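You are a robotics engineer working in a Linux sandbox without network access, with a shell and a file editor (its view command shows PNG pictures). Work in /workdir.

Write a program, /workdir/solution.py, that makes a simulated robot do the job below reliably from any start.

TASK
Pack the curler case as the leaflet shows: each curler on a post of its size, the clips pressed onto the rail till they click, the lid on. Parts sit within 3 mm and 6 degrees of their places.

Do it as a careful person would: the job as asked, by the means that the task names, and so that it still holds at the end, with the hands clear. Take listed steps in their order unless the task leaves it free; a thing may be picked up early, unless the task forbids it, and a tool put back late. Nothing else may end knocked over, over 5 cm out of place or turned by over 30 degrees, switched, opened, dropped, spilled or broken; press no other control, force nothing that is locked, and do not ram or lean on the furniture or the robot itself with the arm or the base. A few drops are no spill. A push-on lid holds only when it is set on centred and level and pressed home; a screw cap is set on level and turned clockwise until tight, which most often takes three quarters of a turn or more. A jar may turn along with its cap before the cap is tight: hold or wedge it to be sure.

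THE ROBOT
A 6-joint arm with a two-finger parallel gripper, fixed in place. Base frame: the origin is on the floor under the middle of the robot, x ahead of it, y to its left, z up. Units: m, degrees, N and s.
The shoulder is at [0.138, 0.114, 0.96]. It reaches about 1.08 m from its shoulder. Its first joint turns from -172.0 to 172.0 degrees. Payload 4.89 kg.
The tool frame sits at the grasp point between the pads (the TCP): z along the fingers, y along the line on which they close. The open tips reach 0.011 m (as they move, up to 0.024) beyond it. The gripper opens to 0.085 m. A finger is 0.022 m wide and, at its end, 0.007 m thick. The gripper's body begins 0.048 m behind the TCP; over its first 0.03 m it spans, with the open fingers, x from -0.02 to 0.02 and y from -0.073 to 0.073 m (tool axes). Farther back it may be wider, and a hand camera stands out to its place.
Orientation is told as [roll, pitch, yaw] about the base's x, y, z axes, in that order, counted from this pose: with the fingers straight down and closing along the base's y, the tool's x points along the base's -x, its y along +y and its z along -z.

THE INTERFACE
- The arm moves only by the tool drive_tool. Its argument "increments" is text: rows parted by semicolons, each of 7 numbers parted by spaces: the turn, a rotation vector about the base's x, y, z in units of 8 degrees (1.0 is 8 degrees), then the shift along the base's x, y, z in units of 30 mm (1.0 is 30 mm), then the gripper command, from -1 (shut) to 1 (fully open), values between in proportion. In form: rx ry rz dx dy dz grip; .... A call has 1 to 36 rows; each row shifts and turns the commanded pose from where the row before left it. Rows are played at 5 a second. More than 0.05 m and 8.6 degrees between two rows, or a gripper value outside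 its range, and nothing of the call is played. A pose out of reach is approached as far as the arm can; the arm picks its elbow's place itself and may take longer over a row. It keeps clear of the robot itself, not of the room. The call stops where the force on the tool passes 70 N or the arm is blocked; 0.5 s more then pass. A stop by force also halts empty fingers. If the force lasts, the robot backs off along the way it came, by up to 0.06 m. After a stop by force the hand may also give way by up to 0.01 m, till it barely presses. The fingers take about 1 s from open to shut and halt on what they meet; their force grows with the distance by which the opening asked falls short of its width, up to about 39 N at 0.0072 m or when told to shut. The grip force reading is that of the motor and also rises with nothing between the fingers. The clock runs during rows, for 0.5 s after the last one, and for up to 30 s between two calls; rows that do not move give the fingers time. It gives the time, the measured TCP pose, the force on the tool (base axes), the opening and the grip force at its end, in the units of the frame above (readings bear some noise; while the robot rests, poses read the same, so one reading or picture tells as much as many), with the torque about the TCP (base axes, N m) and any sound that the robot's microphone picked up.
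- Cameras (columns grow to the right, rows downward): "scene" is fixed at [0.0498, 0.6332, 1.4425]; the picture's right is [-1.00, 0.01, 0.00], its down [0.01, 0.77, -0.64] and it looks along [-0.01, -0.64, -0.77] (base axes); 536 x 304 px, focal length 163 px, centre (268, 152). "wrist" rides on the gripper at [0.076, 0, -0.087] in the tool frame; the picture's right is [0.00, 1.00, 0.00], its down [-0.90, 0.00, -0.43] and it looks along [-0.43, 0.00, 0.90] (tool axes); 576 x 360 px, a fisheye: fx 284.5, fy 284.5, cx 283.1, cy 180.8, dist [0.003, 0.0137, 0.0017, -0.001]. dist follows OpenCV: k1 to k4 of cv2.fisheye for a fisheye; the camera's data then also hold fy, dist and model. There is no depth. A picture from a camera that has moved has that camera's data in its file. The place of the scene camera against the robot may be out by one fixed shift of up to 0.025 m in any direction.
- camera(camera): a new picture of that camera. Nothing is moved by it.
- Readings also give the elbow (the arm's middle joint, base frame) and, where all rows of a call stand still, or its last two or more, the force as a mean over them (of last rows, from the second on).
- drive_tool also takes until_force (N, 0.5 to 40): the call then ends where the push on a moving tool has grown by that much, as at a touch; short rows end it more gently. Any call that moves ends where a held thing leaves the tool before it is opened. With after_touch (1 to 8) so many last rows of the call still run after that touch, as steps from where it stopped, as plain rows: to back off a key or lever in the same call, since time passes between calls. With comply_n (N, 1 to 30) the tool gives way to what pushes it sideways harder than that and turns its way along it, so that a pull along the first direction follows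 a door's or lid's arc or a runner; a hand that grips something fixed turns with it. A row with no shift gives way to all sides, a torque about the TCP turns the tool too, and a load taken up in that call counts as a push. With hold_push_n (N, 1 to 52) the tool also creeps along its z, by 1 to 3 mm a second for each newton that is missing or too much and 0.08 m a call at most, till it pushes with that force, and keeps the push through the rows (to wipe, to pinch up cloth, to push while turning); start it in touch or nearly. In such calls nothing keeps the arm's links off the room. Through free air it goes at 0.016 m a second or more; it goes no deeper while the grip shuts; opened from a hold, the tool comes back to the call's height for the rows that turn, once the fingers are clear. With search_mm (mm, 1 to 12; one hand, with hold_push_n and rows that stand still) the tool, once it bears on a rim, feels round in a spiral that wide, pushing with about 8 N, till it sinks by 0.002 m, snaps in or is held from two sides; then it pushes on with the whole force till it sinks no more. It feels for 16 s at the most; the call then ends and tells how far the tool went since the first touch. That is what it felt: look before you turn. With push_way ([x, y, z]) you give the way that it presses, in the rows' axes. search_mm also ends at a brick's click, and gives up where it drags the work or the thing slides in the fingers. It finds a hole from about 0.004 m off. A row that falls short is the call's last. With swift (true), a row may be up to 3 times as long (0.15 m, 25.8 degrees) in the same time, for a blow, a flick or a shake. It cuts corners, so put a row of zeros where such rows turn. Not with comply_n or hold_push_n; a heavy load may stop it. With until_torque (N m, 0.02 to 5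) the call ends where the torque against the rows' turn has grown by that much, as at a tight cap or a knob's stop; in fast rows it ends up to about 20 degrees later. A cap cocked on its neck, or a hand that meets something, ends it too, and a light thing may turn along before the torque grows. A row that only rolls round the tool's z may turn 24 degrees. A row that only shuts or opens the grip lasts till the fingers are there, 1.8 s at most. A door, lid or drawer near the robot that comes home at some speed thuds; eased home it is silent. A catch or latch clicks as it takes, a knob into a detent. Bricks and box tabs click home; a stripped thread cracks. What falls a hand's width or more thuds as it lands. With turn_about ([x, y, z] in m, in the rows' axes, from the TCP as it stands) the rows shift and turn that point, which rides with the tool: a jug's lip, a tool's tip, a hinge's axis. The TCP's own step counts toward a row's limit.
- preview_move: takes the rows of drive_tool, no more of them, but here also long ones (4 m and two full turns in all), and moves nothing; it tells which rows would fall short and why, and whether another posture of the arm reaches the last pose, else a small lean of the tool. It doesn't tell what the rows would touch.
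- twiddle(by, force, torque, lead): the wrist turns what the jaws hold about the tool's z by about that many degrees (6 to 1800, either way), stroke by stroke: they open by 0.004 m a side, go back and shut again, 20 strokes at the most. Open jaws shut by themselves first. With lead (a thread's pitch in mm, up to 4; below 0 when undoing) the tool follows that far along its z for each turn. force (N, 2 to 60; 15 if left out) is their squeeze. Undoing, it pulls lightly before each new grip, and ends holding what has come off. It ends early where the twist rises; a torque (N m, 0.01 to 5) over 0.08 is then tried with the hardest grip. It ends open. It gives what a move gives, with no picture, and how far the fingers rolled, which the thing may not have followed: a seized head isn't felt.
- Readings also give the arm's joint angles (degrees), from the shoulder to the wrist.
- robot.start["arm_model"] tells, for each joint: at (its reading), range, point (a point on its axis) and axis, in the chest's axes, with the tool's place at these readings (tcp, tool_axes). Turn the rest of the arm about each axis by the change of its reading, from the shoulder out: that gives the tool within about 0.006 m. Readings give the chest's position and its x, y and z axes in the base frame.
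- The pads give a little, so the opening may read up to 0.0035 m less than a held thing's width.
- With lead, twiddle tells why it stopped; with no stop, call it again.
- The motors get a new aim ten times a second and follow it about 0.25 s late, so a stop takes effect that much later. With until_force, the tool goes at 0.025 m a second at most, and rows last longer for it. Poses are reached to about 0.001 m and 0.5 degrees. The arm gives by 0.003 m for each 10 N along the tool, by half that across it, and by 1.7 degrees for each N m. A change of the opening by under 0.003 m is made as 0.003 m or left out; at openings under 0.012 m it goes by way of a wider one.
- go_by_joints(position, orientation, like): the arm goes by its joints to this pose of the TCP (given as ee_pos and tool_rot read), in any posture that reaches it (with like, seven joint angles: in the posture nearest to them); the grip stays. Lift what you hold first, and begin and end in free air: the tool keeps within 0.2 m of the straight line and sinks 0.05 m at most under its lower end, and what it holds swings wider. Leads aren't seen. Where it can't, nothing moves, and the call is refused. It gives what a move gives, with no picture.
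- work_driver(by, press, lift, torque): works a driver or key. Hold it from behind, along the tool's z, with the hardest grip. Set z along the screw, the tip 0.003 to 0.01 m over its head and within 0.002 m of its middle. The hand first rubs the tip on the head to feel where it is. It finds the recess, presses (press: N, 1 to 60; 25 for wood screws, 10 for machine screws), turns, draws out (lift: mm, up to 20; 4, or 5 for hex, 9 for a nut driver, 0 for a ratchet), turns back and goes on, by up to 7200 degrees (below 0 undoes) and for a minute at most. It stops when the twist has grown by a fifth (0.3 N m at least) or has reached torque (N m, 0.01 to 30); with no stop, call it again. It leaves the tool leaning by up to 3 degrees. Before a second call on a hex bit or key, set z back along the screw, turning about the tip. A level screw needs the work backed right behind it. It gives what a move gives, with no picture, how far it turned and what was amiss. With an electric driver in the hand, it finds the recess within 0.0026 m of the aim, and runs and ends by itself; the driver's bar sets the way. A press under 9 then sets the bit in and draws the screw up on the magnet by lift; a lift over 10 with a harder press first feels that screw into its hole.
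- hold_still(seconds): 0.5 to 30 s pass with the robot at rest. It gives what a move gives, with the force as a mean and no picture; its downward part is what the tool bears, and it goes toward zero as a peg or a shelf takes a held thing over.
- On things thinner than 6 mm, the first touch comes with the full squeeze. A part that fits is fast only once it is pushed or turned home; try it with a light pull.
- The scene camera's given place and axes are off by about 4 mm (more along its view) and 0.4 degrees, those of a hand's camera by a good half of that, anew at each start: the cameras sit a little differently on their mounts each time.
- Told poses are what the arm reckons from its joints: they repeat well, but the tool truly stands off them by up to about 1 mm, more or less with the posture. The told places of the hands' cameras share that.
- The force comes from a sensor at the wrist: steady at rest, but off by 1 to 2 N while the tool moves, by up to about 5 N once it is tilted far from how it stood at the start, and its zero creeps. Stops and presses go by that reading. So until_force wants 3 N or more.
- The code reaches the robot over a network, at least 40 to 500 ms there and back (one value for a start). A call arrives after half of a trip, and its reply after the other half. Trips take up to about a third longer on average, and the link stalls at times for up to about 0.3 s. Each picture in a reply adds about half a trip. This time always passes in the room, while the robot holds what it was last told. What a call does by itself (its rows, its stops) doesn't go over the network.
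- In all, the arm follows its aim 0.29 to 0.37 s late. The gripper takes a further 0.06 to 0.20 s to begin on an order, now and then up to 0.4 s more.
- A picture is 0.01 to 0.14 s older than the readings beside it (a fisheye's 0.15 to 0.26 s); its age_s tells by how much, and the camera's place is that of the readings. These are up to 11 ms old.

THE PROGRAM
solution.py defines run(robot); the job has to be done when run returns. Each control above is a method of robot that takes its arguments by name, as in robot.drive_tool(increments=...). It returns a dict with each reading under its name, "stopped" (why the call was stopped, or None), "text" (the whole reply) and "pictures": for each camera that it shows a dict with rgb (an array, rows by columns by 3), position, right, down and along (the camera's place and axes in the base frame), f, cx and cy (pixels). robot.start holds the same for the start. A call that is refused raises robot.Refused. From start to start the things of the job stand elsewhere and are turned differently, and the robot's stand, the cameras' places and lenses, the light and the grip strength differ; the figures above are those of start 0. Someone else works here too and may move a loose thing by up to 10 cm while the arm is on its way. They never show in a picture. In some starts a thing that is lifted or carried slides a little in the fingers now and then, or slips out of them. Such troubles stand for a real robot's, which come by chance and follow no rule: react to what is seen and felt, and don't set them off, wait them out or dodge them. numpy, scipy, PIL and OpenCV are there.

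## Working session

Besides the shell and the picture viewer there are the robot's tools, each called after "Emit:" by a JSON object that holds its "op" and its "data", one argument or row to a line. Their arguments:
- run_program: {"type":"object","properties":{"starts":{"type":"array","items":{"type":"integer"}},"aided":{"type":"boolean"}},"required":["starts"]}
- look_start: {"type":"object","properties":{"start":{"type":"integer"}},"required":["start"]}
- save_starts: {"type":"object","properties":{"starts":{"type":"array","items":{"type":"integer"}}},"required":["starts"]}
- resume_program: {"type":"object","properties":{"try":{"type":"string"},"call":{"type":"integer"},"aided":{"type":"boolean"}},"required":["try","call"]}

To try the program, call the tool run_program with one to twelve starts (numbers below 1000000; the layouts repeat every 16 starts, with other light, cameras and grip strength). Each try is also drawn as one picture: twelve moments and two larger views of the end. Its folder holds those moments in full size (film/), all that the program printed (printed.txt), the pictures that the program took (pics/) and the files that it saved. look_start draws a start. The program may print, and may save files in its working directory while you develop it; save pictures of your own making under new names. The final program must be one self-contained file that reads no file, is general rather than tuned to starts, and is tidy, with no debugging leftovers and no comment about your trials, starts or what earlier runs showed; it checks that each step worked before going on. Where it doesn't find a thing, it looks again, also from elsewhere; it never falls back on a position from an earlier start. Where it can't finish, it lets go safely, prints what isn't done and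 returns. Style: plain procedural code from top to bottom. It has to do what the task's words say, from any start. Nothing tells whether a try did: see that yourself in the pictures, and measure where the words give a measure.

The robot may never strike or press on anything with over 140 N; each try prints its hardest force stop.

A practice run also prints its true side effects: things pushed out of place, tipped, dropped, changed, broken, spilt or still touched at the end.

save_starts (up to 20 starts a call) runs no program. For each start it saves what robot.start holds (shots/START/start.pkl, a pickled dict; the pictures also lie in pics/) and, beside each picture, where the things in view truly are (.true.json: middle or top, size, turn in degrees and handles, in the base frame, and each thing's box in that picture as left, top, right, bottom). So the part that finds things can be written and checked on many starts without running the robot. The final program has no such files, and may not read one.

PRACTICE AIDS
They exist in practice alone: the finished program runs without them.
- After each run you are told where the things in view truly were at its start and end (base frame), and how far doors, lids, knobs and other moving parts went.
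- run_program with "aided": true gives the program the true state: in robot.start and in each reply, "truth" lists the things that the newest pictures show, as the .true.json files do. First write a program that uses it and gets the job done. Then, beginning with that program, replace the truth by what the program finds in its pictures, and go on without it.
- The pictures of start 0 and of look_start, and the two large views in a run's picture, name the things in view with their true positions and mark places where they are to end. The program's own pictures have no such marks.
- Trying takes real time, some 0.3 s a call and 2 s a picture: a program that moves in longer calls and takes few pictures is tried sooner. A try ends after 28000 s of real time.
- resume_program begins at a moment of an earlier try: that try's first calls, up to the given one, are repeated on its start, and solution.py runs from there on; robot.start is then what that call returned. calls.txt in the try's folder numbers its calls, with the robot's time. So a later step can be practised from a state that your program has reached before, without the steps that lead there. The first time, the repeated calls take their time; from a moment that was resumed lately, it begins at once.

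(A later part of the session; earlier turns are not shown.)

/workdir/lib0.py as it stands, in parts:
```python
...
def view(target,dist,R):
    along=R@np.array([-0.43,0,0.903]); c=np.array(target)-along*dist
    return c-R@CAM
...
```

View /workdir/v/a.png

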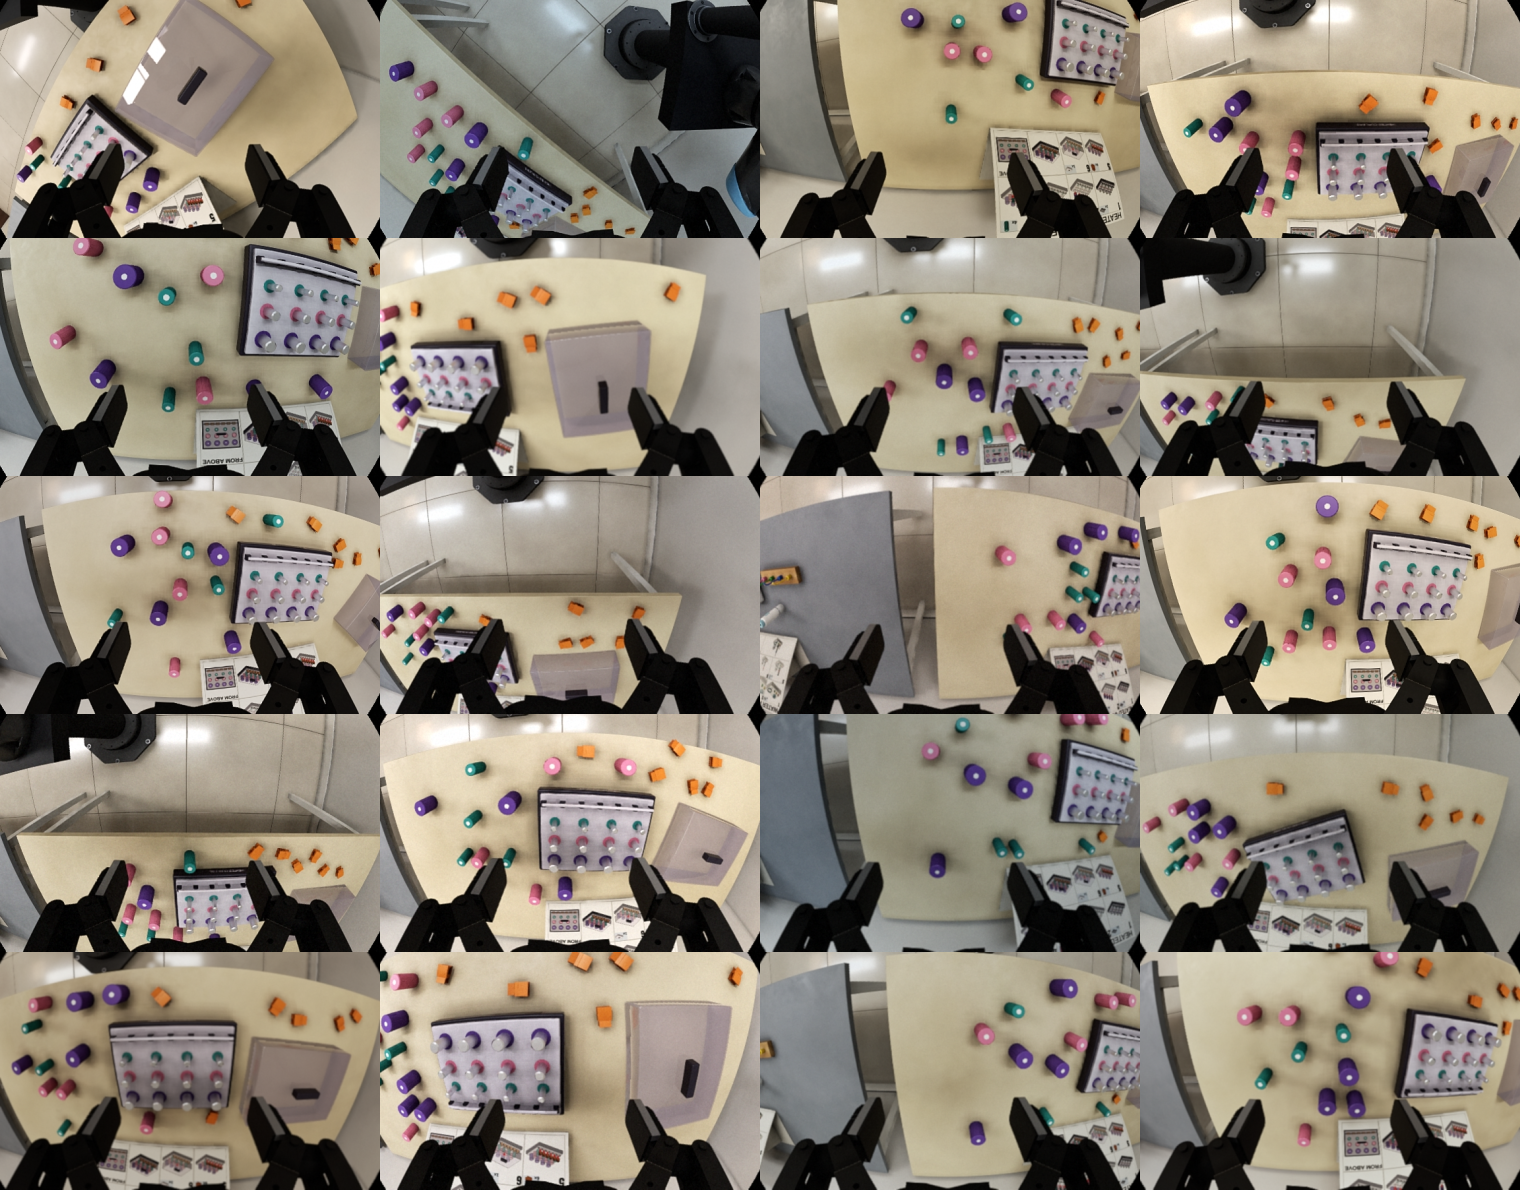

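```bash
mkdir -p /workdir/src; cd /workdir; cat > src/00_head.py <<'E'
"""Pack the heated curler set: twelve curlers, six clips, the lid.

Lengths are in metres and angles in degrees. A pose is a position and a rotation matrix in
the base frame. Everything that is known about the cell is measured at run time and kept in
the record `job`; the constants below describe only the product and the hand.
"""
from types import SimpleNamespace as Record

import cv2
import numpy as np
from scipy import ndimage
from scipy.optimize import least_squares
from scipy.spatial.transform import Rotation

UP = np.array([0.0, 0.0, 1.0])

# The case, in its own frame: x along the rail, y from the rail to the large posts, z from the table.
CASE_HALF = (0.136, 0.106)
DECK_HALF = (0.1275, 0.0975)
LEDGE_Z, DECK_Z, RAIL_Z, POST_Z = 0.034, 0.042, 0.060, 0.082
POST_X = (-0.096, -0.032, 0.032, 0.096)
POST_Y = {"large": 0.066, "medium": 0.012, "small": -0.034}
POST_RADIUS = {"large": 0.011, "medium": 0.0085, "small": 0.006}
RAIL_Y = -0.078
SLOT_X = (-0.10, -0.06, -0.02, 0.02, 0.06, 0.10)

# The loose parts. Their frames lie at their middles, with z up when they sit in the case.
SIZES = ("large", "medium", "small")
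CURLER_RADIUS = {"large": 0.0205, "medium": 0.017, "small": 0.0135}
CURLER_HEIGHT = 0.060
DOT_RADIUS = 0.005
CLIP_SIZE = np.array([0.026, 0.017, 0.037])
LID_HALF = (0.132, 0.102)
LID_HEIGHT = 0.080
HANDLE_SIZE = np.array([0.070, 0.018, 0.022])

# Hue range (degrees) and least saturation of each kind of part, in a balanced picture.
COLOURS = {"large": (245, 295, 0.27), "medium": (322, 364, 0.22), "small": (145, 200, 0.25), "clip": (7, 36, 0.58)}
TABLE_TINT = np.array([1.08, 1.0, 0.72])

# The hand, in the tool frame.
FULL_OPENING = 0.085
FINGERS_DOWN = np.diag([-1.0, 1.0, -1.0])
CAMERA_PLACE = np.array([0.076, 0.0, -0.087])
CAMERA_AIM = np.array([-0.429, 0.0, 0.903])


# ---------------------------------------------------------------- geometry

def turn(axis, degrees):
    return Rotation.from_euler(axis, degrees, degrees=True).as_matrix()


def heading(degrees):
    return np.array([np.cos(np.radians(degrees)), np.sin(np.radians(degrees)), 0.0])


def bearing(vector):
    return np.degrees(np.arctan2(vector[1], vector[0]))


def wrap(degrees, period=360.0):
    return (degrees + period / 2) % period - period / 2


def apart(a, b):
    """Horizontal distance between two points."""
    return float(np.hypot(a[0] - b[0], a[1] - b[1]))


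def at_height(point, z):
    return np.array([point[0], point[1], z])


def angle_between(a, b):
    return np.degrees(Rotation.from_matrix(a @ b.T).magnitude())


def hand(yaw, lean=0.0):
    """Tool rotation; the camera lies towards yaw + 180 and a positive lean raises it."""
    return turn("z", yaw) @ turn("y", lean) @ FINGERS_DOWN


def box_corners(half, middle=(0.0, 0.0, 0.0)):
    signs = np.array([[x, y, z] for x in (-1, 1) for y in (-1, 1) for z in (-1, 1)])
    return signs * np.array(half) + np.array(middle)


def in_case(case, x, y, z):
    """Base-frame place of a point given in the case's frame."""
    return case.pos + case.rot @ np.array([x, y, z])

E
cat > src/10_pictures.py <<'E'

# ---------------------------------------------------------------- pictures

def balanced(rgb):
    """Scale the channels so that the table top has its usual tint and a brightness of one."""
    image = cv2.GaussianBlur(rgb.astype(np.float32), (0, 0), 0.6) + 1
    pixels = image[::3, ::3].reshape(-1, 3)
    redness, yellowness = np.log(pixels[:, 0] / pixels[:, 1]), np.log(pixels[:, 1] / pixels[:, 2])
    woody = (pixels[:, 1] > 70) & (redness > -0.12) & (redness < 0.33) & (yellowness < 0.65)
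    if woody.sum() < 100:
        return image / 180
    woody &= np.abs(yellowness - np.percentile(yellowness[woody], 85) + 0.02) < 0.07
    return image * (TABLE_TINT / np.median(pixels[woody], axis=0)).astype(np.float32)


def make_view(picture, opening=None):
    """A picture with its camera's data and a mask for each colour that matters."""
    image = balanced(picture["rgb"])
    hue, saturation, value = cv2.split(cv2.cvtColor(image, cv2.COLOR_RGB2HSV))
    chroma = saturation * value
    masks = {kind: ((hue - low) % 360 < high - low) & (saturation > least) & (chroma > 0.05)
             for kind, (low, high, least) in COLOURS.items()}
    masks["table"] = (hue > 33) & (hue < 62) & (saturation > 0.22) & (saturation < 0.52) & (value > 0.35)
    masks["deck"] = (saturation < 0.2) & (value > 0.45) & (image[..., 2] > 0.95 * image[..., 1])
    masks["dark"] = (value < 0.33) & (chroma < 0.09)
    left, _, right = np.linalg.svd(np.array([picture["right"], picture["down"], picture["along"]]).T)
    return Record(image=image, masks=masks, told_pos=np.array(picture["position"]), told_axes=left @ right,
                  pos=np.array(picture["position"]), axes=left @ right, lens=picture.get("dist"), opening=opening,
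                  focus=np.array([picture["f"], picture.get("fy", picture["f"])]),
                  middle=np.array([picture["cx"], picture["cy"]]))


def apply_mount(view, mount):
    """Correct a view's told pose by a shift and a turn in the camera's own axes."""
    view.pos = view.told_pos + view.told_axes @ mount[:3]
    view.axes = view.told_axes @ Rotation.from_rotvec(mount[3:6]).as_matrix()
    return view


def lens_stretch(view, angle):
    return 1 + sum(k * angle ** (2 * i + 2) for i, k in enumerate(view.lens))


def project(view, points):
    """Pixels of base-frame points."""
    local = (np.asarray(points) - view.pos) @ view.axes
    off_axis = np.hypot(local[..., 0], local[..., 1]) + 1e-12
    angle = np.minimum(np.arctan2(off_axis, local[..., 2]), 1.5)
    radius = np.tan(angle) if view.lens is None else angle * lens_stretch(view, angle)
    return view.middle + view.focus * local[..., :2] * (radius / off_axis)[..., None]


def rays(view, pixels):
    """Unit base-frame directions of pixels."""
    flat = (np.asarray(pixels, float) - view.middle) / view.focus
    radius = np.hypot(flat[..., 0], flat[..., 1])[..., None] + 1e-12
    angle = np.arctan(radius)
    if view.lens is not None:
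        for _ in range(6):
            angle = radius / lens_stretch(view, angle)
    return np.concatenate([flat / radius * np.sin(angle), np.cos(angle)], axis=-1) @ view.axes.T


def on_level(view, pixels, z):
    """Where the rays of pixels meet the height z."""
    way = rays(view, pixels)
    return view.pos + way * ((z - view.pos[2]) / np.minimum(way[..., 2], -1e-3))[..., None]


def sample(view, layer, points):
    """Values of an image layer at base-frame points; zero outside the picture."""
    pixels = project(view, points)
    return ndimage.map_coordinates(layer.astype(np.float32), [pixels[..., 1], pixels[..., 0]], order=1)


def level_grid(centre, z, half, step):
    """Points on a level square, indexed by x and y."""
    ticks = np.arange(-round(half / step), round(half / step) + 1) * step
    x, y = np.meshgrid(centre[0] + ticks, centre[1] + ticks, indexing="ij")
    return np.stack([x, y, np.full_like(x, z)], axis=-1)


def pixels_across(view, length, point):
    return length * view.focus[0] / np.linalg.norm(point - view.pos)


def find_dots(view):
    """The white dots that are ringed by a curler's colour, as (size, pixel, radius in pixels)."""
    white = view.image.min(axis=2)
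    dots = []
    for size in SIZES:
        mask = view.masks[size]
        holes, _ = ndimage.label(ndimage.binary_fill_holes(mask) & ~mask)
        for label, box in enumerate(ndimage.find_objects(holes), 1):
            hole = holes[box] == label
            radius = np.sqrt(hole.sum() / np.pi)
            row, column = np.add(ndimage.center_of_mass(hole), (box[0].start, box[1].start))
            reach = int(1.3 * radius + 2.5)
            top, left = int(round(row)) - reach, int(round(column)) - reach
            if min(top, left) < 0 or radius < 1.2 or hole.mean() < 0.55:
                continue
            patch = white[top:top + 2 * reach + 1, left:left + 2 * reach + 1]
            rows, columns = np.indices(patch.shape) + np.array([top, left])[:, None, None]
            near = np.hypot(rows - row, columns - column) < 1.2 * radius + 2
            low, high = np.percentile(patch[near], 25), patch[near].max()
            if high < 0.55 or high - low < 0.15:
                continue
            weight = np.clip((patch - low) / (high - low) - 0.35, 0, 0.4) * near
            pixel = np.array([(weight * columns).sum(), (weight * rows).sum()]) / weight.sum()
            dots.append((size, pixel, np.sqrt(weight.sum() / 0.4 / np.pi)))
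    return dots

E
cat > src/20_case.py <<'E'

# ---------------------------------------------------------------- finding the case

def guess_case(view, table, centre):
    """Rough pose of the case: the best match of coloured rings, light deck and dark rim."""
    step, pad = 0.004, 45
    grid = level_grid(centre, table + DECK_Z, 0.55, step)
    layers = {name: cv2.GaussianBlur(sample(view, view.masks[name], grid), (0, 0), 1.2)
              for name in SIZES + ("deck", "dark")}
    for size in SIZES:
        layers[size] = np.minimum(cv2.GaussianBlur(layers[size], (0, 0), 1.6) * 3, 1) * 2
    marks = [(size, x, POST_Y[size]) for size in SIZES for x in POST_X]
    marks += [("deck", x, y) for x in (-0.118, -0.064, 0, 0.064, 0.118) for y in (-0.056, -0.012, 0.036, 0.088)]
    marks += [("dark", x, side * 0.102) for x in np.linspace(-0.12, 0.12, 5) for side in (-1, 1)]
    marks += [("dark", side * 0.132, y) for y in np.linspace(-0.08, 0.08, 4) for side in (-1, 1)]
    span = len(grid) - 2 * pad
    best = (-1, None, None)
    for yaw in range(0, 360, 3):
        rot, score = turn("z", yaw), 0
        for name, x, y in marks:
            i, j = np.round(rot[:2, :2] @ (x, y) / step).astype(int) + pad
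            score = score + layers[name][i:i + span, j:j + span]
        if score.max() > best[0]:
            i, j = np.unravel_index(score.argmax(), score.shape)
            best = (score.max(), at_height(grid[i + pad, j + pad], table), rot)
    return Record(pos=best[1], rot=best[2])


def deck_edge_offsets(view, case, reach):
    """Points round the deck's outline, their outward normals, and how far out the edge is seen."""
    sides = [((x, side * DECK_HALF[1]), (0, side)) for x in np.arange(-0.118, 0.119, 0.004) for side in (-1, 1)]
    sides += [((side * DECK_HALF[0], y), (side, 0)) for y in np.arange(-0.088, 0.089, 0.004) for side in (-1, 1)]
    places = np.array([[*place, 0] for place, _ in sides]) @ case.rot.T + case.pos
    normals = np.array([[*normal, 0] for _, normal in sides]) @ case.rot.T
    from_outside = ((view.pos - places) * normals).sum(axis=1) > 0
    places[:, 2] += np.where(from_outside, LEDGE_Z, DECK_Z)
    step, gap = 0.0002, 14
    steps = np.arange(-round(reach / step) - gap, round(reach / step) + gap + 1) * step
    lines = places[:, None] + normals[:, None] * steps[None, :, None]
    light = sample(view, view.image.mean(axis=2), lines)
    deck = sample(view, view.masks["deck"], lines)
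    drop = -ndimage.gaussian_filter1d(light, 3, axis=1, order=1)[:, gap:-gap]
    outer, inner = light[:, 2 * gap:], light[:, :-2 * gap]
    drop *= (deck[:, :-2 * gap] > 0.5) & (outer < 0.55 * inner) & (outer > 0)
    seen = drop.max(axis=1) > 0
    peak = np.maximum(drop[seen] - 0.7 * drop[seen].max(axis=1, keepdims=True), 0)
    return places[seen], normals[seen], peak @ steps[gap:-gap] / peak.sum(axis=1)


def fit_case(view, guess):
    """Fit the deck's outline near a guessed pose; None unless the edges and colours bear it out."""
    case = Record(pos=guess.pos, rot=guess.rot)
    for reach in (0.012, 0.006, 0.003, 0.003):
        places, normals, offsets = deck_edge_offsets(view, case, reach)
        if len(offsets) < 40:
            return None
        levers = np.cross(places - case.pos, normals)[:, 2]
        model = np.column_stack([normals[:, :2], levers, np.ones(len(levers))])
        fit = least_squares(lambda v: np.append(model @ v - offsets, v[3]), np.zeros(4), loss="cauchy",
                            f_scale=reach / 6, x_scale=0.001)
        case.pos = case.pos + (fit.x[0], fit.x[1], 0)
        case.rot = turn("z", np.degrees(fit.x[2])) @ case.rot
    agree = np.abs(fit.fun[:-1]) < 0.001
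    if np.abs(normals[agree] @ case.rot[:, :2]).sum(axis=0).min() < 15:
        return None
    rings = [sample(view, view.masks[size], np.array([in_case(case, x, POST_Y[size], DECK_Z)
                                                      + heading(a) * (POST_RADIUS[size] + 0.003)
                                                      for a in range(0, 360, 30)])).mean()
             for size in ("large", "small") for x in POST_X]
    return case if np.sum(np.array(rings) > 0.2) >= 3 else None

E
cat > t5.py <<'E'
import pickle,json,os,time,glob
for f in sorted(glob.glob('src/[012]*.py')): exec(open(f).read())
np.set_printoptions(linewidth=200,precision=2,suppress=True)
PAL={'large':(120,60,255),'medium':(255,60,160),'small':(0,200,160),'clip':(255,140,0),'table':(110,110,40),'deck':(220,220,220),'dark':(0,0,90)}
def show(v):
    o=np.zeros(v.image.shape,np.uint8)
    for k,c in PAL.items(): o[v.masks[k]]=c
    return o
if __name__=='__main__':
  ims=[]
  for s in sorted(map(int,os.listdir('shots'))):
    d=pickle.load(open(f'shots/{s}/start.pkl','rb'))
    v=make_view(d['pictures']['wrist']); T=json.load(open(f'shots/{s}/pics/000_wrist.true.json'))['things']
    case=[t for t in T if t['name']=='curler case'][0]
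    t=time.time(); g=guess_case(v,0.74,np.array(case['centre'])+(0.05,-0.1,0)); c=fit_case(v,g)
    dots=find_dots(v); e=[]
    o=show(v)
    for size,px,r in dots:
        X=on_level(v,px,0.8); dd=min(apart(X,t['centre']) for t in T if t['name']==size+' curler'); e.append((round(dd*1000),round(r/pixels_across(v,0.005,X),2)))
        cv2.circle(o,tuple(np.round(px).astype(int)),2,(255,0,0),-1)
    print(s,'guess',(g.pos[:2]-case['centre'][:2])*1000,round(wrap(bearing(g.rot[:,0])-case['yaw'])),'fit',None if c is None else ((c.pos[:2]-case['centre'][:2])*1000,round(float(wrap(bearing(c.rot[:,0])-case['yaw'])),1)),[(a,float(b)) for a,b in e])
    ims.append(cv2.resize(o,None,fx=.66,fy=.66,interpolation=cv2.INTER_AREA))
  cv2.imwrite('v/a.png',np.vstack([np.hstack(ims[i:i+4]) for i in range(0,36,4)])[:,:,::-1])
E
python3 t5.py
```

```text
0 guess [-6. -8.] 1 fit None [(3, 1.04), (3, 0.97), (3, 1.0)]
1 guess [-10.   0.] 0 fit None [(1, 1.03), (2, 0.92), (1, 0.97), (1, 0.99), (2, 0.92), (3, 0.87), (2, 1.04), (2, 0.89)]
2 guess [-10.  -4.] 0 fit None [(4, 1.05), (5, 1.03), (6, 0.96), (7, 0.92), (6, 0.94), (6, 0.86), (5, 0.88), (6, 0.95)]
3 guess [ -6. -12.] 3 fit None [(3, 1.04), (1, 0.95), (2, 1.0), (3, 0.96), (2, 0.94), (2, 0.88), (2, 1.03), (1, 0.99), (2, 0.88), (2, 0.87)]
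4 guess [ 234. -176.] 148 fit None [(2, 1.06), (3, 0.98), (2, 0.87), (2, 1.01), (1, 0.94), (3, 0.98), (2, 0.84), (2, 1.05), (1, 0.99), (1, 0.95)]
5 guess [-6.  4.] 0 fit None [(2, 0.96), (2, 0.92), (2, 0.85), (2, 0.85), (2, 0.97), (1, 0.86)]
6 guess [ -58. -236.] 63 fit None []
7 guess [ -6. -12.] 2 fit None [(3, 1.05), (4, 1.04), (3, 0.95), (4, 0.88), (5, 0.95), (3, 1.01), (5, 0.91), (3, 0.95), (4, 0.93), (3, 0.9)]
8 guess [-6. -4.] 0 fit None [(1, 1.09), (3, 1.05), (2, 1.03), (3, 0.91), (2, 1.02), (2, 0.99), (2, 0.85), (2, 1.04), (3, 1.0), (1, 0.99)]
9 guess [-6.  4.] 3 fit None [(4, 0.83)]
10 guess [-6. -8.] 1 fit None [(3, 0.98), (1, 1.02), (1, 1.03), (1, 0.96), (3, 0.88), (1, 0.95), (3, 0.96)]
11 guess [ 170. -208.] 122 fit None [(3, 0.89), (2, 0.84)]
12 guess [ 210. -112.] 134 fit None [(7, 0.93), (7, 0.94), (7, 0.94), (6, 0.93), (7, 0.86), (6, 0.94)]
13 guess [-2. -4.] 2 fit None [(4, 1.03), (2, 1.02), (2, 0.85), (3, 0.91), (2, 0.97), (2, 0.86), (3, 0.92), (3, 1.05), (3, 1.0), (3, 0.92), (3, 0.96)]
14 guess [-6. -4.] 0 fit None [(3, 1.0), (5, 0.91), (4, 0.95), (8, 0.87), (3, 1.05), (3, 1.02), (4, 0.96), (5, 0.85), (5, 0.92), (3, 0.81)]
15 guess [-10.   0.] 0 fit None [(3, 0.96), (3, 0.87), (3, 0.86), (3, 0.88)]
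16 guess [-10.   0.] 1 fit None [(4, 0.82), (6, 0.8)]
17 guess [38. 52.] 3 fit None [(2, 0.91), (1, 0.93), (1, 0.84), (2, 0.88), (1, 0.89), (2, 0.95), (824, 1.72)]
18 guess [ 2. -4.] 0 fit None [(4, 1.03), (3, 1.05), (3, 1.03), (4, 1.05), (6, 0.94), (223, 0.54), (3, 1.06), (4, 0.99), (3, 0.95)]
19 guess [-6. -4.] 0 fit None [(3, 0.94), (3, 0.91), (2, 0.92), (2, 0.87), (4, 0.85)]
20 guess [ 2. -8.] -2 fit None [(1, 1.02), (1, 0.91), (5, 0.8), (2, 0.99), (1, 1.01), (1, 0.91), (2, 0.86), (0, 1.03), (1, 0.98), (2, 0.88)]
21 guess [-6.  8.] 0 fit None []
22 guess [-6. -0.] 0 fit None [(4, 1.0), (5, 0.99), (5, 0.95), (4, 0.94), (4, 1.06), (5, 1.05)]
23 guess [-146. -220.] -148 fit None []
24 guess [-2. -8.] 0 fit None [(4, 0.99), (2, 1.02), (4, 0.94), (6, 0.88), (3, 0.99), (3, 0.99), (3, 0.95), (10, 0.78), (1, 1.01), (2, 1.02), (3, 0.98)]
25 guess [162. -12.] 120 fit None []
26 guess [ 422. -192.] 169 fit None [(10, 0.99), (12, 0.94), (9, 1.03), (8, 0.91), (7, 0.98), (7, 0.87), (9, 0.93)]
27 guess [-6. -8.] -1 fit None [(1, 1.06), (3, 0.97), (3, 0.91), (6, 0.9), (3, 0.95), (2, 0.94), (5, 0.83), (5, 0.81), (1, 1.02), (3, 0.93)]
28 guess [-14. -12.] 2 fit None [(8, 0.88), (5, 0.91)]
29 guess [-6.  0.] -1 fit None [(1, 1.02), (1, 0.96), (2, 0.89), (1, 0.99), (2, 1.01), (2, 0.88), (2, 0.82), (1, 1.02), (1, 0.97)]
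30 guess [-6. -8.] 0 fit None [(5, 1.11), (4, 1.07), (5, 1.01), (4, 1.02), (4, 1.02), (4, 1.14), (4, 1.03), (3, 0.97)]
31 guess [-6.  0.] 0 fit None [(1, 1.01), (2, 1.01), (1, 0.96), (5, 0.95), (1, 0.88), (2, 0.86)]
34 guess [-10.  -4.] 0 fit None [(6, 1.08), (7, 1.07), (7, 1.0), (8, 0.94), (7, 0.88), (5, 0.85)]
37 guess [-6.  0.] 0 fit None [(2, 0.97), (3, 0.88), (6, 0.99), (4, 0.88)]
46 guess [422. -80.] -3 fit None [(3, 1.06), (5, 1.03), (5, 0.98), (5, 0.94), (3, 0.93), (4, 1.01), (4, 0.95), (4, 1.07)]
53 guess [-2. -8.] 0 fit None [(1, 1.09), (1, 1.04), (2, 0.98), (1, 0.99), (2, 1.01), (2, 1.02), (2, 0.84), (1, 1.05), (2, 1.03), (2, 0.94)]
```

View /workdir/v/a.png

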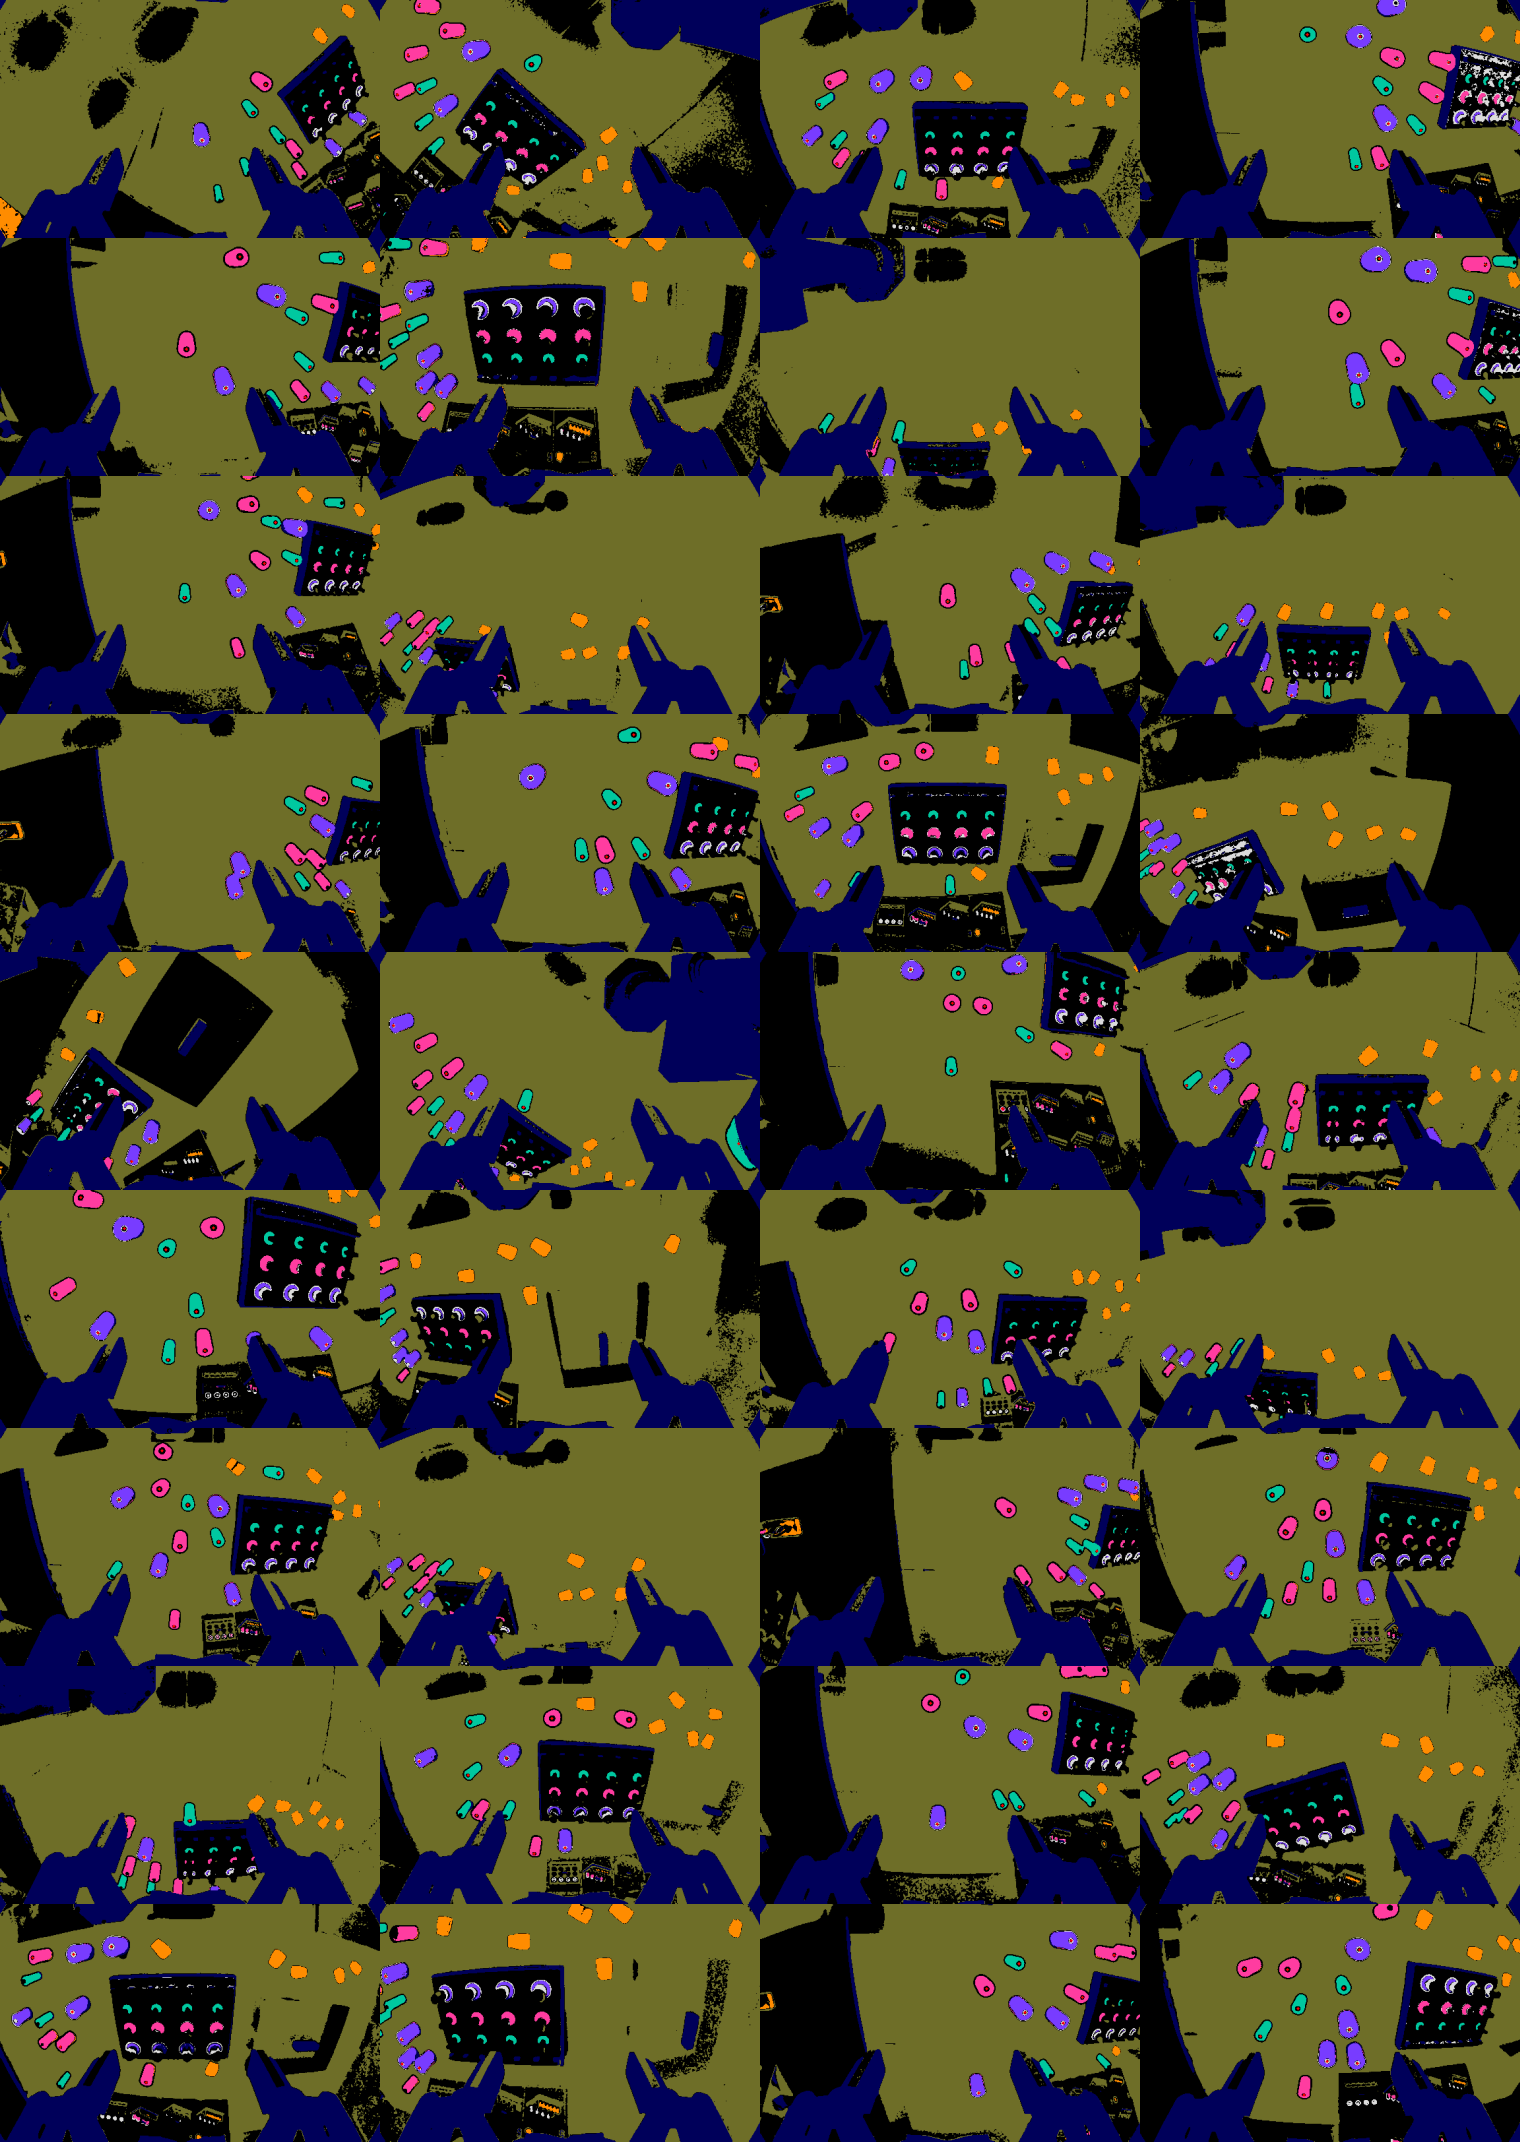

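```bash
cd /workdir; cat > t6.py <<'E'
exec(open('t5.py').read().split("if __name__")[0])
for s in sorted(map(int,os.listdir('shots'))):
    d=pickle.load(open(f'shots/{s}/start.pkl','rb')); p=d['pictures']['wrist']
    v=make_view(p); T=json.load(open(f'shots/{s}/pics/000_wrist.true.json'))['things']
    c=[t for t in T if t['name']=='curler case'][0]; c=Record(pos=at_height(c['centre'],.74),rot=turn('z',c['yaw']))
    l=[t for t in T if t['name']=='curler case lid']
    def col(X):
        a=np.array([sample(v,p['rgb'][...,i],X) for i in range(3)]).T; a=a[a[:,1]>70]
        return np.median(a,0) if len(a)>5 else np.full(3,np.nan)
    deck=col(np.array([in_case(c,x,y,DECK_Z) for x in (-.118,-.064,0,.064,.118) for y in (-.056,-.012,.036,.088)]))
    tab=col(np.array([in_case(c,x,y,0) for x in np.r_[np.arange(-.19,-.145,.01),np.arange(.2,.5,.01)] *(1 if s%16!=5 else -1) for y in np.arange(-.13,.1,.01)]))
    fl=col(np.array([at_height(c.pos*f+np.array([0,dy,0]),.74) for f in np.arange(.35,.55,.02) for dy in np.arange(-.1,.1,.02)]))
    est=np.median((p['rgb']+1.)/v.image,axis=(0,1))*TABLE_TINT
    if l:
        L=Record(pos=at_height(l[0]['centre'],.74),rot=turn('z',l[0]['yaw'])); lid=col(np.array([in_case(L,x,y,.08) for x in np.arange(-.12,.12,.02) for y in np.arange(-.09,.09,.02)]))
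    else: lid=np.full(3,np.nan)
    n=lambda a:(a/tab/(a[1]/tab[1]))[[0,2]]
    print(s,'tab',tab,(tab/tab[1])[[0,2]],'est',n(est),'deck',n(deck),'%.2f'%(deck[1]/tab[1]),'floor',n(fl),'lid',n(lid),'%.2f'%(lid[1]/tab[1]))
E
python3 t6.py 2>&1 | grep -v -i warn
```

```text
0 tab [193.83 184.14 155.38] [1.05 0.84] est [1.01 1.  ] deck [0.98 1.23] 0.91 floor [nan nan] lid [nan nan] nan
1 tab [188.76 158.37 122.56] [1.19 0.77] est [1.   0.97] deck [0.96 1.24] 0.89 floor [1.   1.05] lid [1.03 1.15] 0.71
2 tab [151.89 137.92 111.1 ] [1.1  0.81] est [0.98 1.02] deck [0.96 1.28] 0.88 floor [0.96 1.15] lid [1.01 1.22] 0.79
3 tab [183.64 165.92 131.41] [1.11 0.79] est [0.99 0.97] deck [0.95 1.24] 1.02 floor [nan nan] lid [nan nan] nan
4 tab [215.96 201.76 171.21] [1.07 0.85] est [1.   0.98] deck [0.97 1.2 ] 1.00 floor [nan nan] lid [nan nan] nan
5 tab [222.57 180.32 132.63] [1.23 0.74] est [1.   0.98] deck [0.96 1.23] 0.96 floor [nan nan] lid [1.03 1.17] 0.70
6 tab [205.96 192.23 157.23] [1.07 0.82] est [0.99 1.03] deck [0.95 1.24] 1.11 floor [1.   1.01] lid [nan nan] nan
7 tab [178.88 162.19 129.26] [1.1 0.8] est [0.99 0.99] deck [0.94 1.29] 1.01 floor [nan nan] lid [nan nan] nan
8 tab [181.26 167.96 136.94] [1.08 0.82] est [0.99 0.97] deck [0.95 1.24] 0.92 floor [nan nan] lid [nan nan] nan
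9 tab [200.34 188.79 157.37] [1.06 0.83] est [0.99 1.03] deck [0.98 1.25] 0.87 floor [0.97 1.1 ] lid [1.02 1.17] 0.67
10 tab [158.96 147.73 128.36] [1.08 0.87] est [0.99 1.  ] deck [0.95 1.25] 0.92 floor [0.96 1.1 ] lid [nan nan] nan
11 tab [187.73 174.15 146.99] [1.08 0.84] est [1.01 1.03] deck [0.97 1.24] 0.88 floor [0.98 1.07] lid [1.02 1.17] 0.65
12 tab [197.97 182.88 158.28] [1.08 0.87] est [0.99 1.  ] deck [0.95 1.2 ] 0.97 floor [0.98 1.06] lid [nan nan] nan
13 tab [196.86 176.18 141.04] [1.12 0.8 ] est [0.99 0.98] deck [0.96 1.26] 1.01 floor [nan nan] lid [nan nan] nan
14 tab [172.85 146.28 113.12] [1.18 0.77] est [0.98 0.99] deck [0.95 1.27] 0.84 floor [0.95 1.15] lid [1.01 1.17] 0.67
15 tab [170.71 158.75 142.55] [1.08 0.9 ] est [0.98 0.95] deck [0.93 1.24] 0.92 floor [0.94 1.1 ] lid [0.98 1.18] 0.66
16 tab [226.6  212.39 183.43] [1.07 0.86] est [1.04 0.9 ] deck [0.98 1.17] 0.93 floor [0.98 1.08] lid [1.04 1.09] 0.66
17 tab [153.02 152.97 142.66] [1.   0.93] est [0.98 1.  ] deck [0.94 1.18] 0.98 floor [0.98 1.02] lid [nan nan] nan
18 tab [178.09 159.37 127.7 ] [1.12 0.8 ] est [0.98 0.94] deck [0.95 1.21] 1.01 floor [nan nan] lid [nan nan] nan
19 tab [191.25 166.6  134.44] [1.15 0.81] est [0.95 1.  ] deck [0.93 1.25] 1.03 floor [0.93 1.09] lid [0.98 1.16] 0.80
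20 tab [176.6  170.13 147.48] [1.04 0.87] est [1.   0.97] deck [0.96 1.2 ] 0.96 floor [nan nan] lid [1.01 1.19] 0.58
21 tab [195.19 182.81 162.4 ] [1.07 0.89] est [0.99 0.94] deck [0.96 1.17] 1.03 floor [0.96 1.06] lid [1.03 1.11] 0.74
22 tab [173.8  161.59 134.83] [1.08 0.83] est [0.98 1.02] deck [0.94 1.24] 1.04 floor [0.94 1.15] lid [1.01 1.17] 0.73
23 tab [184.93 172.39 146.48] [1.07 0.85] est [0.99 1.02] deck [0.95 1.22] 1.01 floor [0.99 1.03] lid [1.01 1.11] 0.74
24 tab [180.7  164.4  137.35] [1.1  0.84] est [0.98 1.01] deck [0.95 1.24] 1.08 floor [nan nan] lid [1.02 1.16] 0.78
25 tab [211.34 198.26 172.98] [1.07 0.87] est [1.01 1.01] deck [0.99 1.13] 0.88 floor [0.97 1.1 ] lid [1.04 1.14] 0.66
26 tab [189.14 171.02 141.65] [1.11 0.83] est [0.99 0.99] deck [0.96 1.24] 0.93 floor [0.99 1.09] lid [nan nan] nan
27 tab [209.41 190.66 156.35] [1.1  0.82] est [0.99 1.  ] deck [0.96 1.19] 0.98 floor [nan nan] lid [1.02 1.13] 0.74
28 tab [200.52 184.75 154.72] [1.09 0.84] est [1.   1.01] deck [0.94 1.18] 1.00 floor [0.98 1.08] lid [0.99 1.14] 0.70
29 tab [219.21 202.56 170.22] [1.08 0.84] est [1.   1.01] deck [0.98 1.22] 0.87 floor [nan nan] lid [1.03 1.16] 0.75
30 tab [149.9  147.45 130.96] [1.02 0.89] est [1.   0.98] deck [0.96 1.2 ] 1.09 floor [nan nan] lid [nan nan] nan
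31 tab [178.95 166.99 145.05] [1.07 0.87] est [0.98 0.96] deck [0.95 1.18] 0.85 floor [0.95 1.07] lid [1.01 1.14] 0.65
34 tab [160.96 141.31 111.37] [1.14 0.79] est [0.98 1.  ] deck [0.94 1.24] 0.93 floor [0.92 1.18] lid [1.01 1.17] 0.77
37 tab [203.27 189.56 166.5 ] [1.07 0.88] est [1.   0.98] deck [0.97 1.19] 0.97 floor [nan nan] lid [1.03 1.13] 0.76
46 tab [176.56 165.86 137.83] [1.06 0.83] est [0.99 1.  ] deck [0.95 1.24] 0.96 floor [0.98 1.09] lid [nan nan] nan
53 tab [168.23 153.66 127.07] [1.09 0.83] est [0.99 0.98] deck [0.94 1.25] 1.09 floor [nan nan] lid [nan nan] nan
```

```bash
cd /workdir; sed -i 's/TABLE_TINT = .*/TABLE_TINT = np.array([1.07, 1.0, 0.82])/; s/"clip": (7, 36, 0.58)/"clip": (6, 36, 0.5)/' src/00_head.py; sed -i '/masks\["table"\]/d; s/masks\["deck"\] = .*/masks["deck"] = (saturation < 0.2) \& (value > 0.42) \& (image[..., 2] > 0.92 * image[..., 1])/' src/10_pictures.py; sed -i "s/,'table':(110,110,40)//" t5.py; python3 t5.py | cut -c1-70; cat > t7.py <<'E'
exec(open('t5.py').read().split("if __name__")[0])
cal=np.load('cal3.npy')
for run in ('004','005','007'):
  for p in pickle.load(open(f'runs/{run}_start3/pics.pkl','rb')):
    if 'dist' not in p or p['tag'][:4] not in ('case','abov','sett','afte'): continue
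    v=apply_mount(make_view(p),cal); t=time.time(); g=guess_case(v,.7402,np.array([.55,.45,0])); t1=time.time(); c=fit_case(v,g)
    print(run,p['tag'],g.pos[:2]*1000,round(bearing(g.rot[:,0])),None if c is None else (c.pos[:2]*1000,round(float(bearing(c.rot[:,0])),2)),'%.2f %.2f'%(t1-t,time.time()-t1))
E
python3 t7.py
```

```text
0 guess [-6. -8.] 1 fit (array([-2.98, -1.57]), 0.1) [(5, 0.93), (3, 0
1 guess [-6.  4.] 0 fit (array([-2.65,  0.39]), 0.2) [(1, 1.0), (2, 0.
2 guess [-10.  -4.] 0 fit (array([-1.27, -5.17]), -0.1) [(4, 1.0), (5,
3 guess [ -2. -12.] 0 fit (array([0.16, 0.62]), 0.0) [(3, 1.02), (1, 0
4 guess [ -6. -12.] 4 fit (array([-2.28, -0.42]), 0.1) [(2, 1.0), (3, 
5 guess [-2.  4.] 0 fit (array([-1.88,  1.84]), -0.6) [(2, 0.97), (2, 
6 guess [-70.  -0.] -180 fit None [(2, 0.83), (2, 0.74)]
7 guess [ -2. -16.] 2 fit (array([-2.95, -5.65]), 0.9) [(3, 1.01), (4,
8 guess [-6. -4.] 0 fit (array([-3.63,  4.2 ]), 0.3) [(1, 1.03), (3, 0
9 guess [-6.  4.] 0 fit (array([ 0.39, -0.83]), 0.1) [(4, 0.95), (3, 0
10 guess [-6. -8.] 1 fit (array([-1.83,  1.38]), 0.2) [(3, 0.9), (1, 0
11 guess [-10.   0.] 2 fit (array([-3.72, -0.19]), -0.1) [(3, 0.82), (
12 guess [-14.  -4.] 2 fit (array([-7.9,  3.5]), 0.5) [(7, 0.86), (7, 
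13 guess [-2. -4.] 2 fit (array([0.44, 3.14]), -0.1) [(4, 0.99), (2, 0
14 guess [-2.  0.] 0 fit (array([-0.04, -2.66]), 0.1) [(3, 0.96), (5, 
15 guess [-6.  4.] 0 fit (array([-3.82, -3.86]), -0.2) [(2, 0.85), (3,
16 guess [-10.   0.] 1 fit (array([ 0.72, -3.77]), -0.2) [(4, 0.8), (6
17 guess [-10.   4.] 0 fit None [(2, 0.85), (1, 0.87), (1, 0.78), (2, 
18 guess [ 6. -4.] 0 fit (array([4.26, 6.22]), -0.2) [(4, 1.0), (3, 1.
19 guess [-6.  0.] 0 fit (array([-0.24, -0.97]), 0.3) [(3, 0.91), (3, 
20 guess [-2. -8.] 1 fit (array([-0.3 , -2.29]), 0.2) [(1, 0.98), (1, 
21 guess [-6.  8.] 0 fit (array([1.11, 0.8 ]), -1.0) []
22 guess [-6. -0.] 0 fit (array([-5.67,  1.18]), 0.2) [(4, 0.92), (5, 
23 guess [-6. -0.] 2 fit None [(6, 0.77), (5, 0.83)]
24 guess [-2. -4.] 0 fit (array([-2.65, -1.33]), -0.3) [(4, 0.95), (2,
25 guess [-10.   8.] 3 fit (array([-5.24,  1.52]), 0.5) [(6, 0.97), (8
26 guess [ -2. -20.] 1 fit (array([ 0.73, -5.89]), 0.1) [(10, 0.93), (
27 guess [-10.  -4.] 2 fit (array([-3.43, -5.46]), 0.0) [(1, 1.0), (3,
28 guess [-14. -12.] 2 fit (array([-9.08, -5.86]), 0.3) [(8, 0.82), (1
29 guess [-6.  0.] -1 fit (array([-2.31, -0.62]), -0.1) [(1, 0.96), (1
30 guess [-6. -8.] 0 fit (array([-2.34, -0.46]), -0.2) [(5, 1.03), (4,
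31 guess [-6. -4.] 0 fit (array([-5.52,  1.85]), -0.3) [(1, 0.92), (2,
34 guess [-10.  -4.] 0 fit (array([-4.81, -3.49]), 0.2) [(6, 1.03), (7
37 guess [-6.  0.] 0 fit (array([-4.32, -0.28]), -0.5) [(2, 0.9), (3, 
46 guess [-10. -12.] 3 fit (array([-4.27,  0.27]), 0.2) [(3, 0.99), (5
53 guess [-2. -8.] 0 fit (array([-1.8 ,  0.29]), -0.4) [(1, 1.04), (1,
004 settle0 [578. 398.] -90 (array([579.9 , 399.23]), -89.95) 0.10 0.03
004 settle1 [578. 398.] -90 (array([579.99, 398.91]), -89.92) 0.09 0.03
004 settle2 [578. 398.] -90 (array([579.96, 398.86]), -89.92) 0.09 0.03
004 settle3 [578. 398.] -90 (array([579.96, 398.87]), -89.92) 0.09 0.03
004 case0 [582. 398.] -90 (array([581.14, 399.94]), -90.1) 0.09 0.03
004 case1 [578. 398.] -90 (array([579.91, 400.06]), -89.97) 0.09 0.03
004 case2 [574. 398.] -90 (array([578.13, 399.7 ]), -89.97) 0.10 0.03
004 case3 [578. 398.] -90 (array([579.75, 398.9 ]), -89.98) 0.09 0.03
004 case4 [582. 398.] -90 (array([580.94, 399.14]), -90.04) 0.09 0.03
004 case5 [582. 398.] -90 (array([581.59, 399.51]), -89.97) 0.09 0.03
004 case6 [582. 402.] -90 (array([581.79, 399.83]), -90.04) 0.09 0.03
004 case7 [578. 398.] -90 (array([580.84, 399.95]), -89.98) 0.09 0.03
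004 case8 [578. 402.] -90 (array([580.96, 400.21]), -90.02) 0.09 0.03
004 case9 [578. 402.] -90 (array([579.88, 399.85]), -89.96) 0.09 0.03
004 case10 [582. 402.] -90 (array([580.48, 400.96]), -90.15) 0.09 0.03
005 above0 [578. 402.] -90 (array([580.79, 399.56]), -89.9) 0.09 0.03
005 above1 [582. 398.] -90 (array([582.29, 398.92]), -89.96) 0.09 0.03
005 above2 [570. 478.] -72 (array([567.88, 477.21]), -71.56) 0.09 0.03
005 above3 [566. 474.] -72 (array([567.01, 476.44]), -71.35) 0.10 0.04
007 above [566. 478.] -72 None 0.09 0.03
007 after [566. 478.] -69 None 0.09 0.03
```

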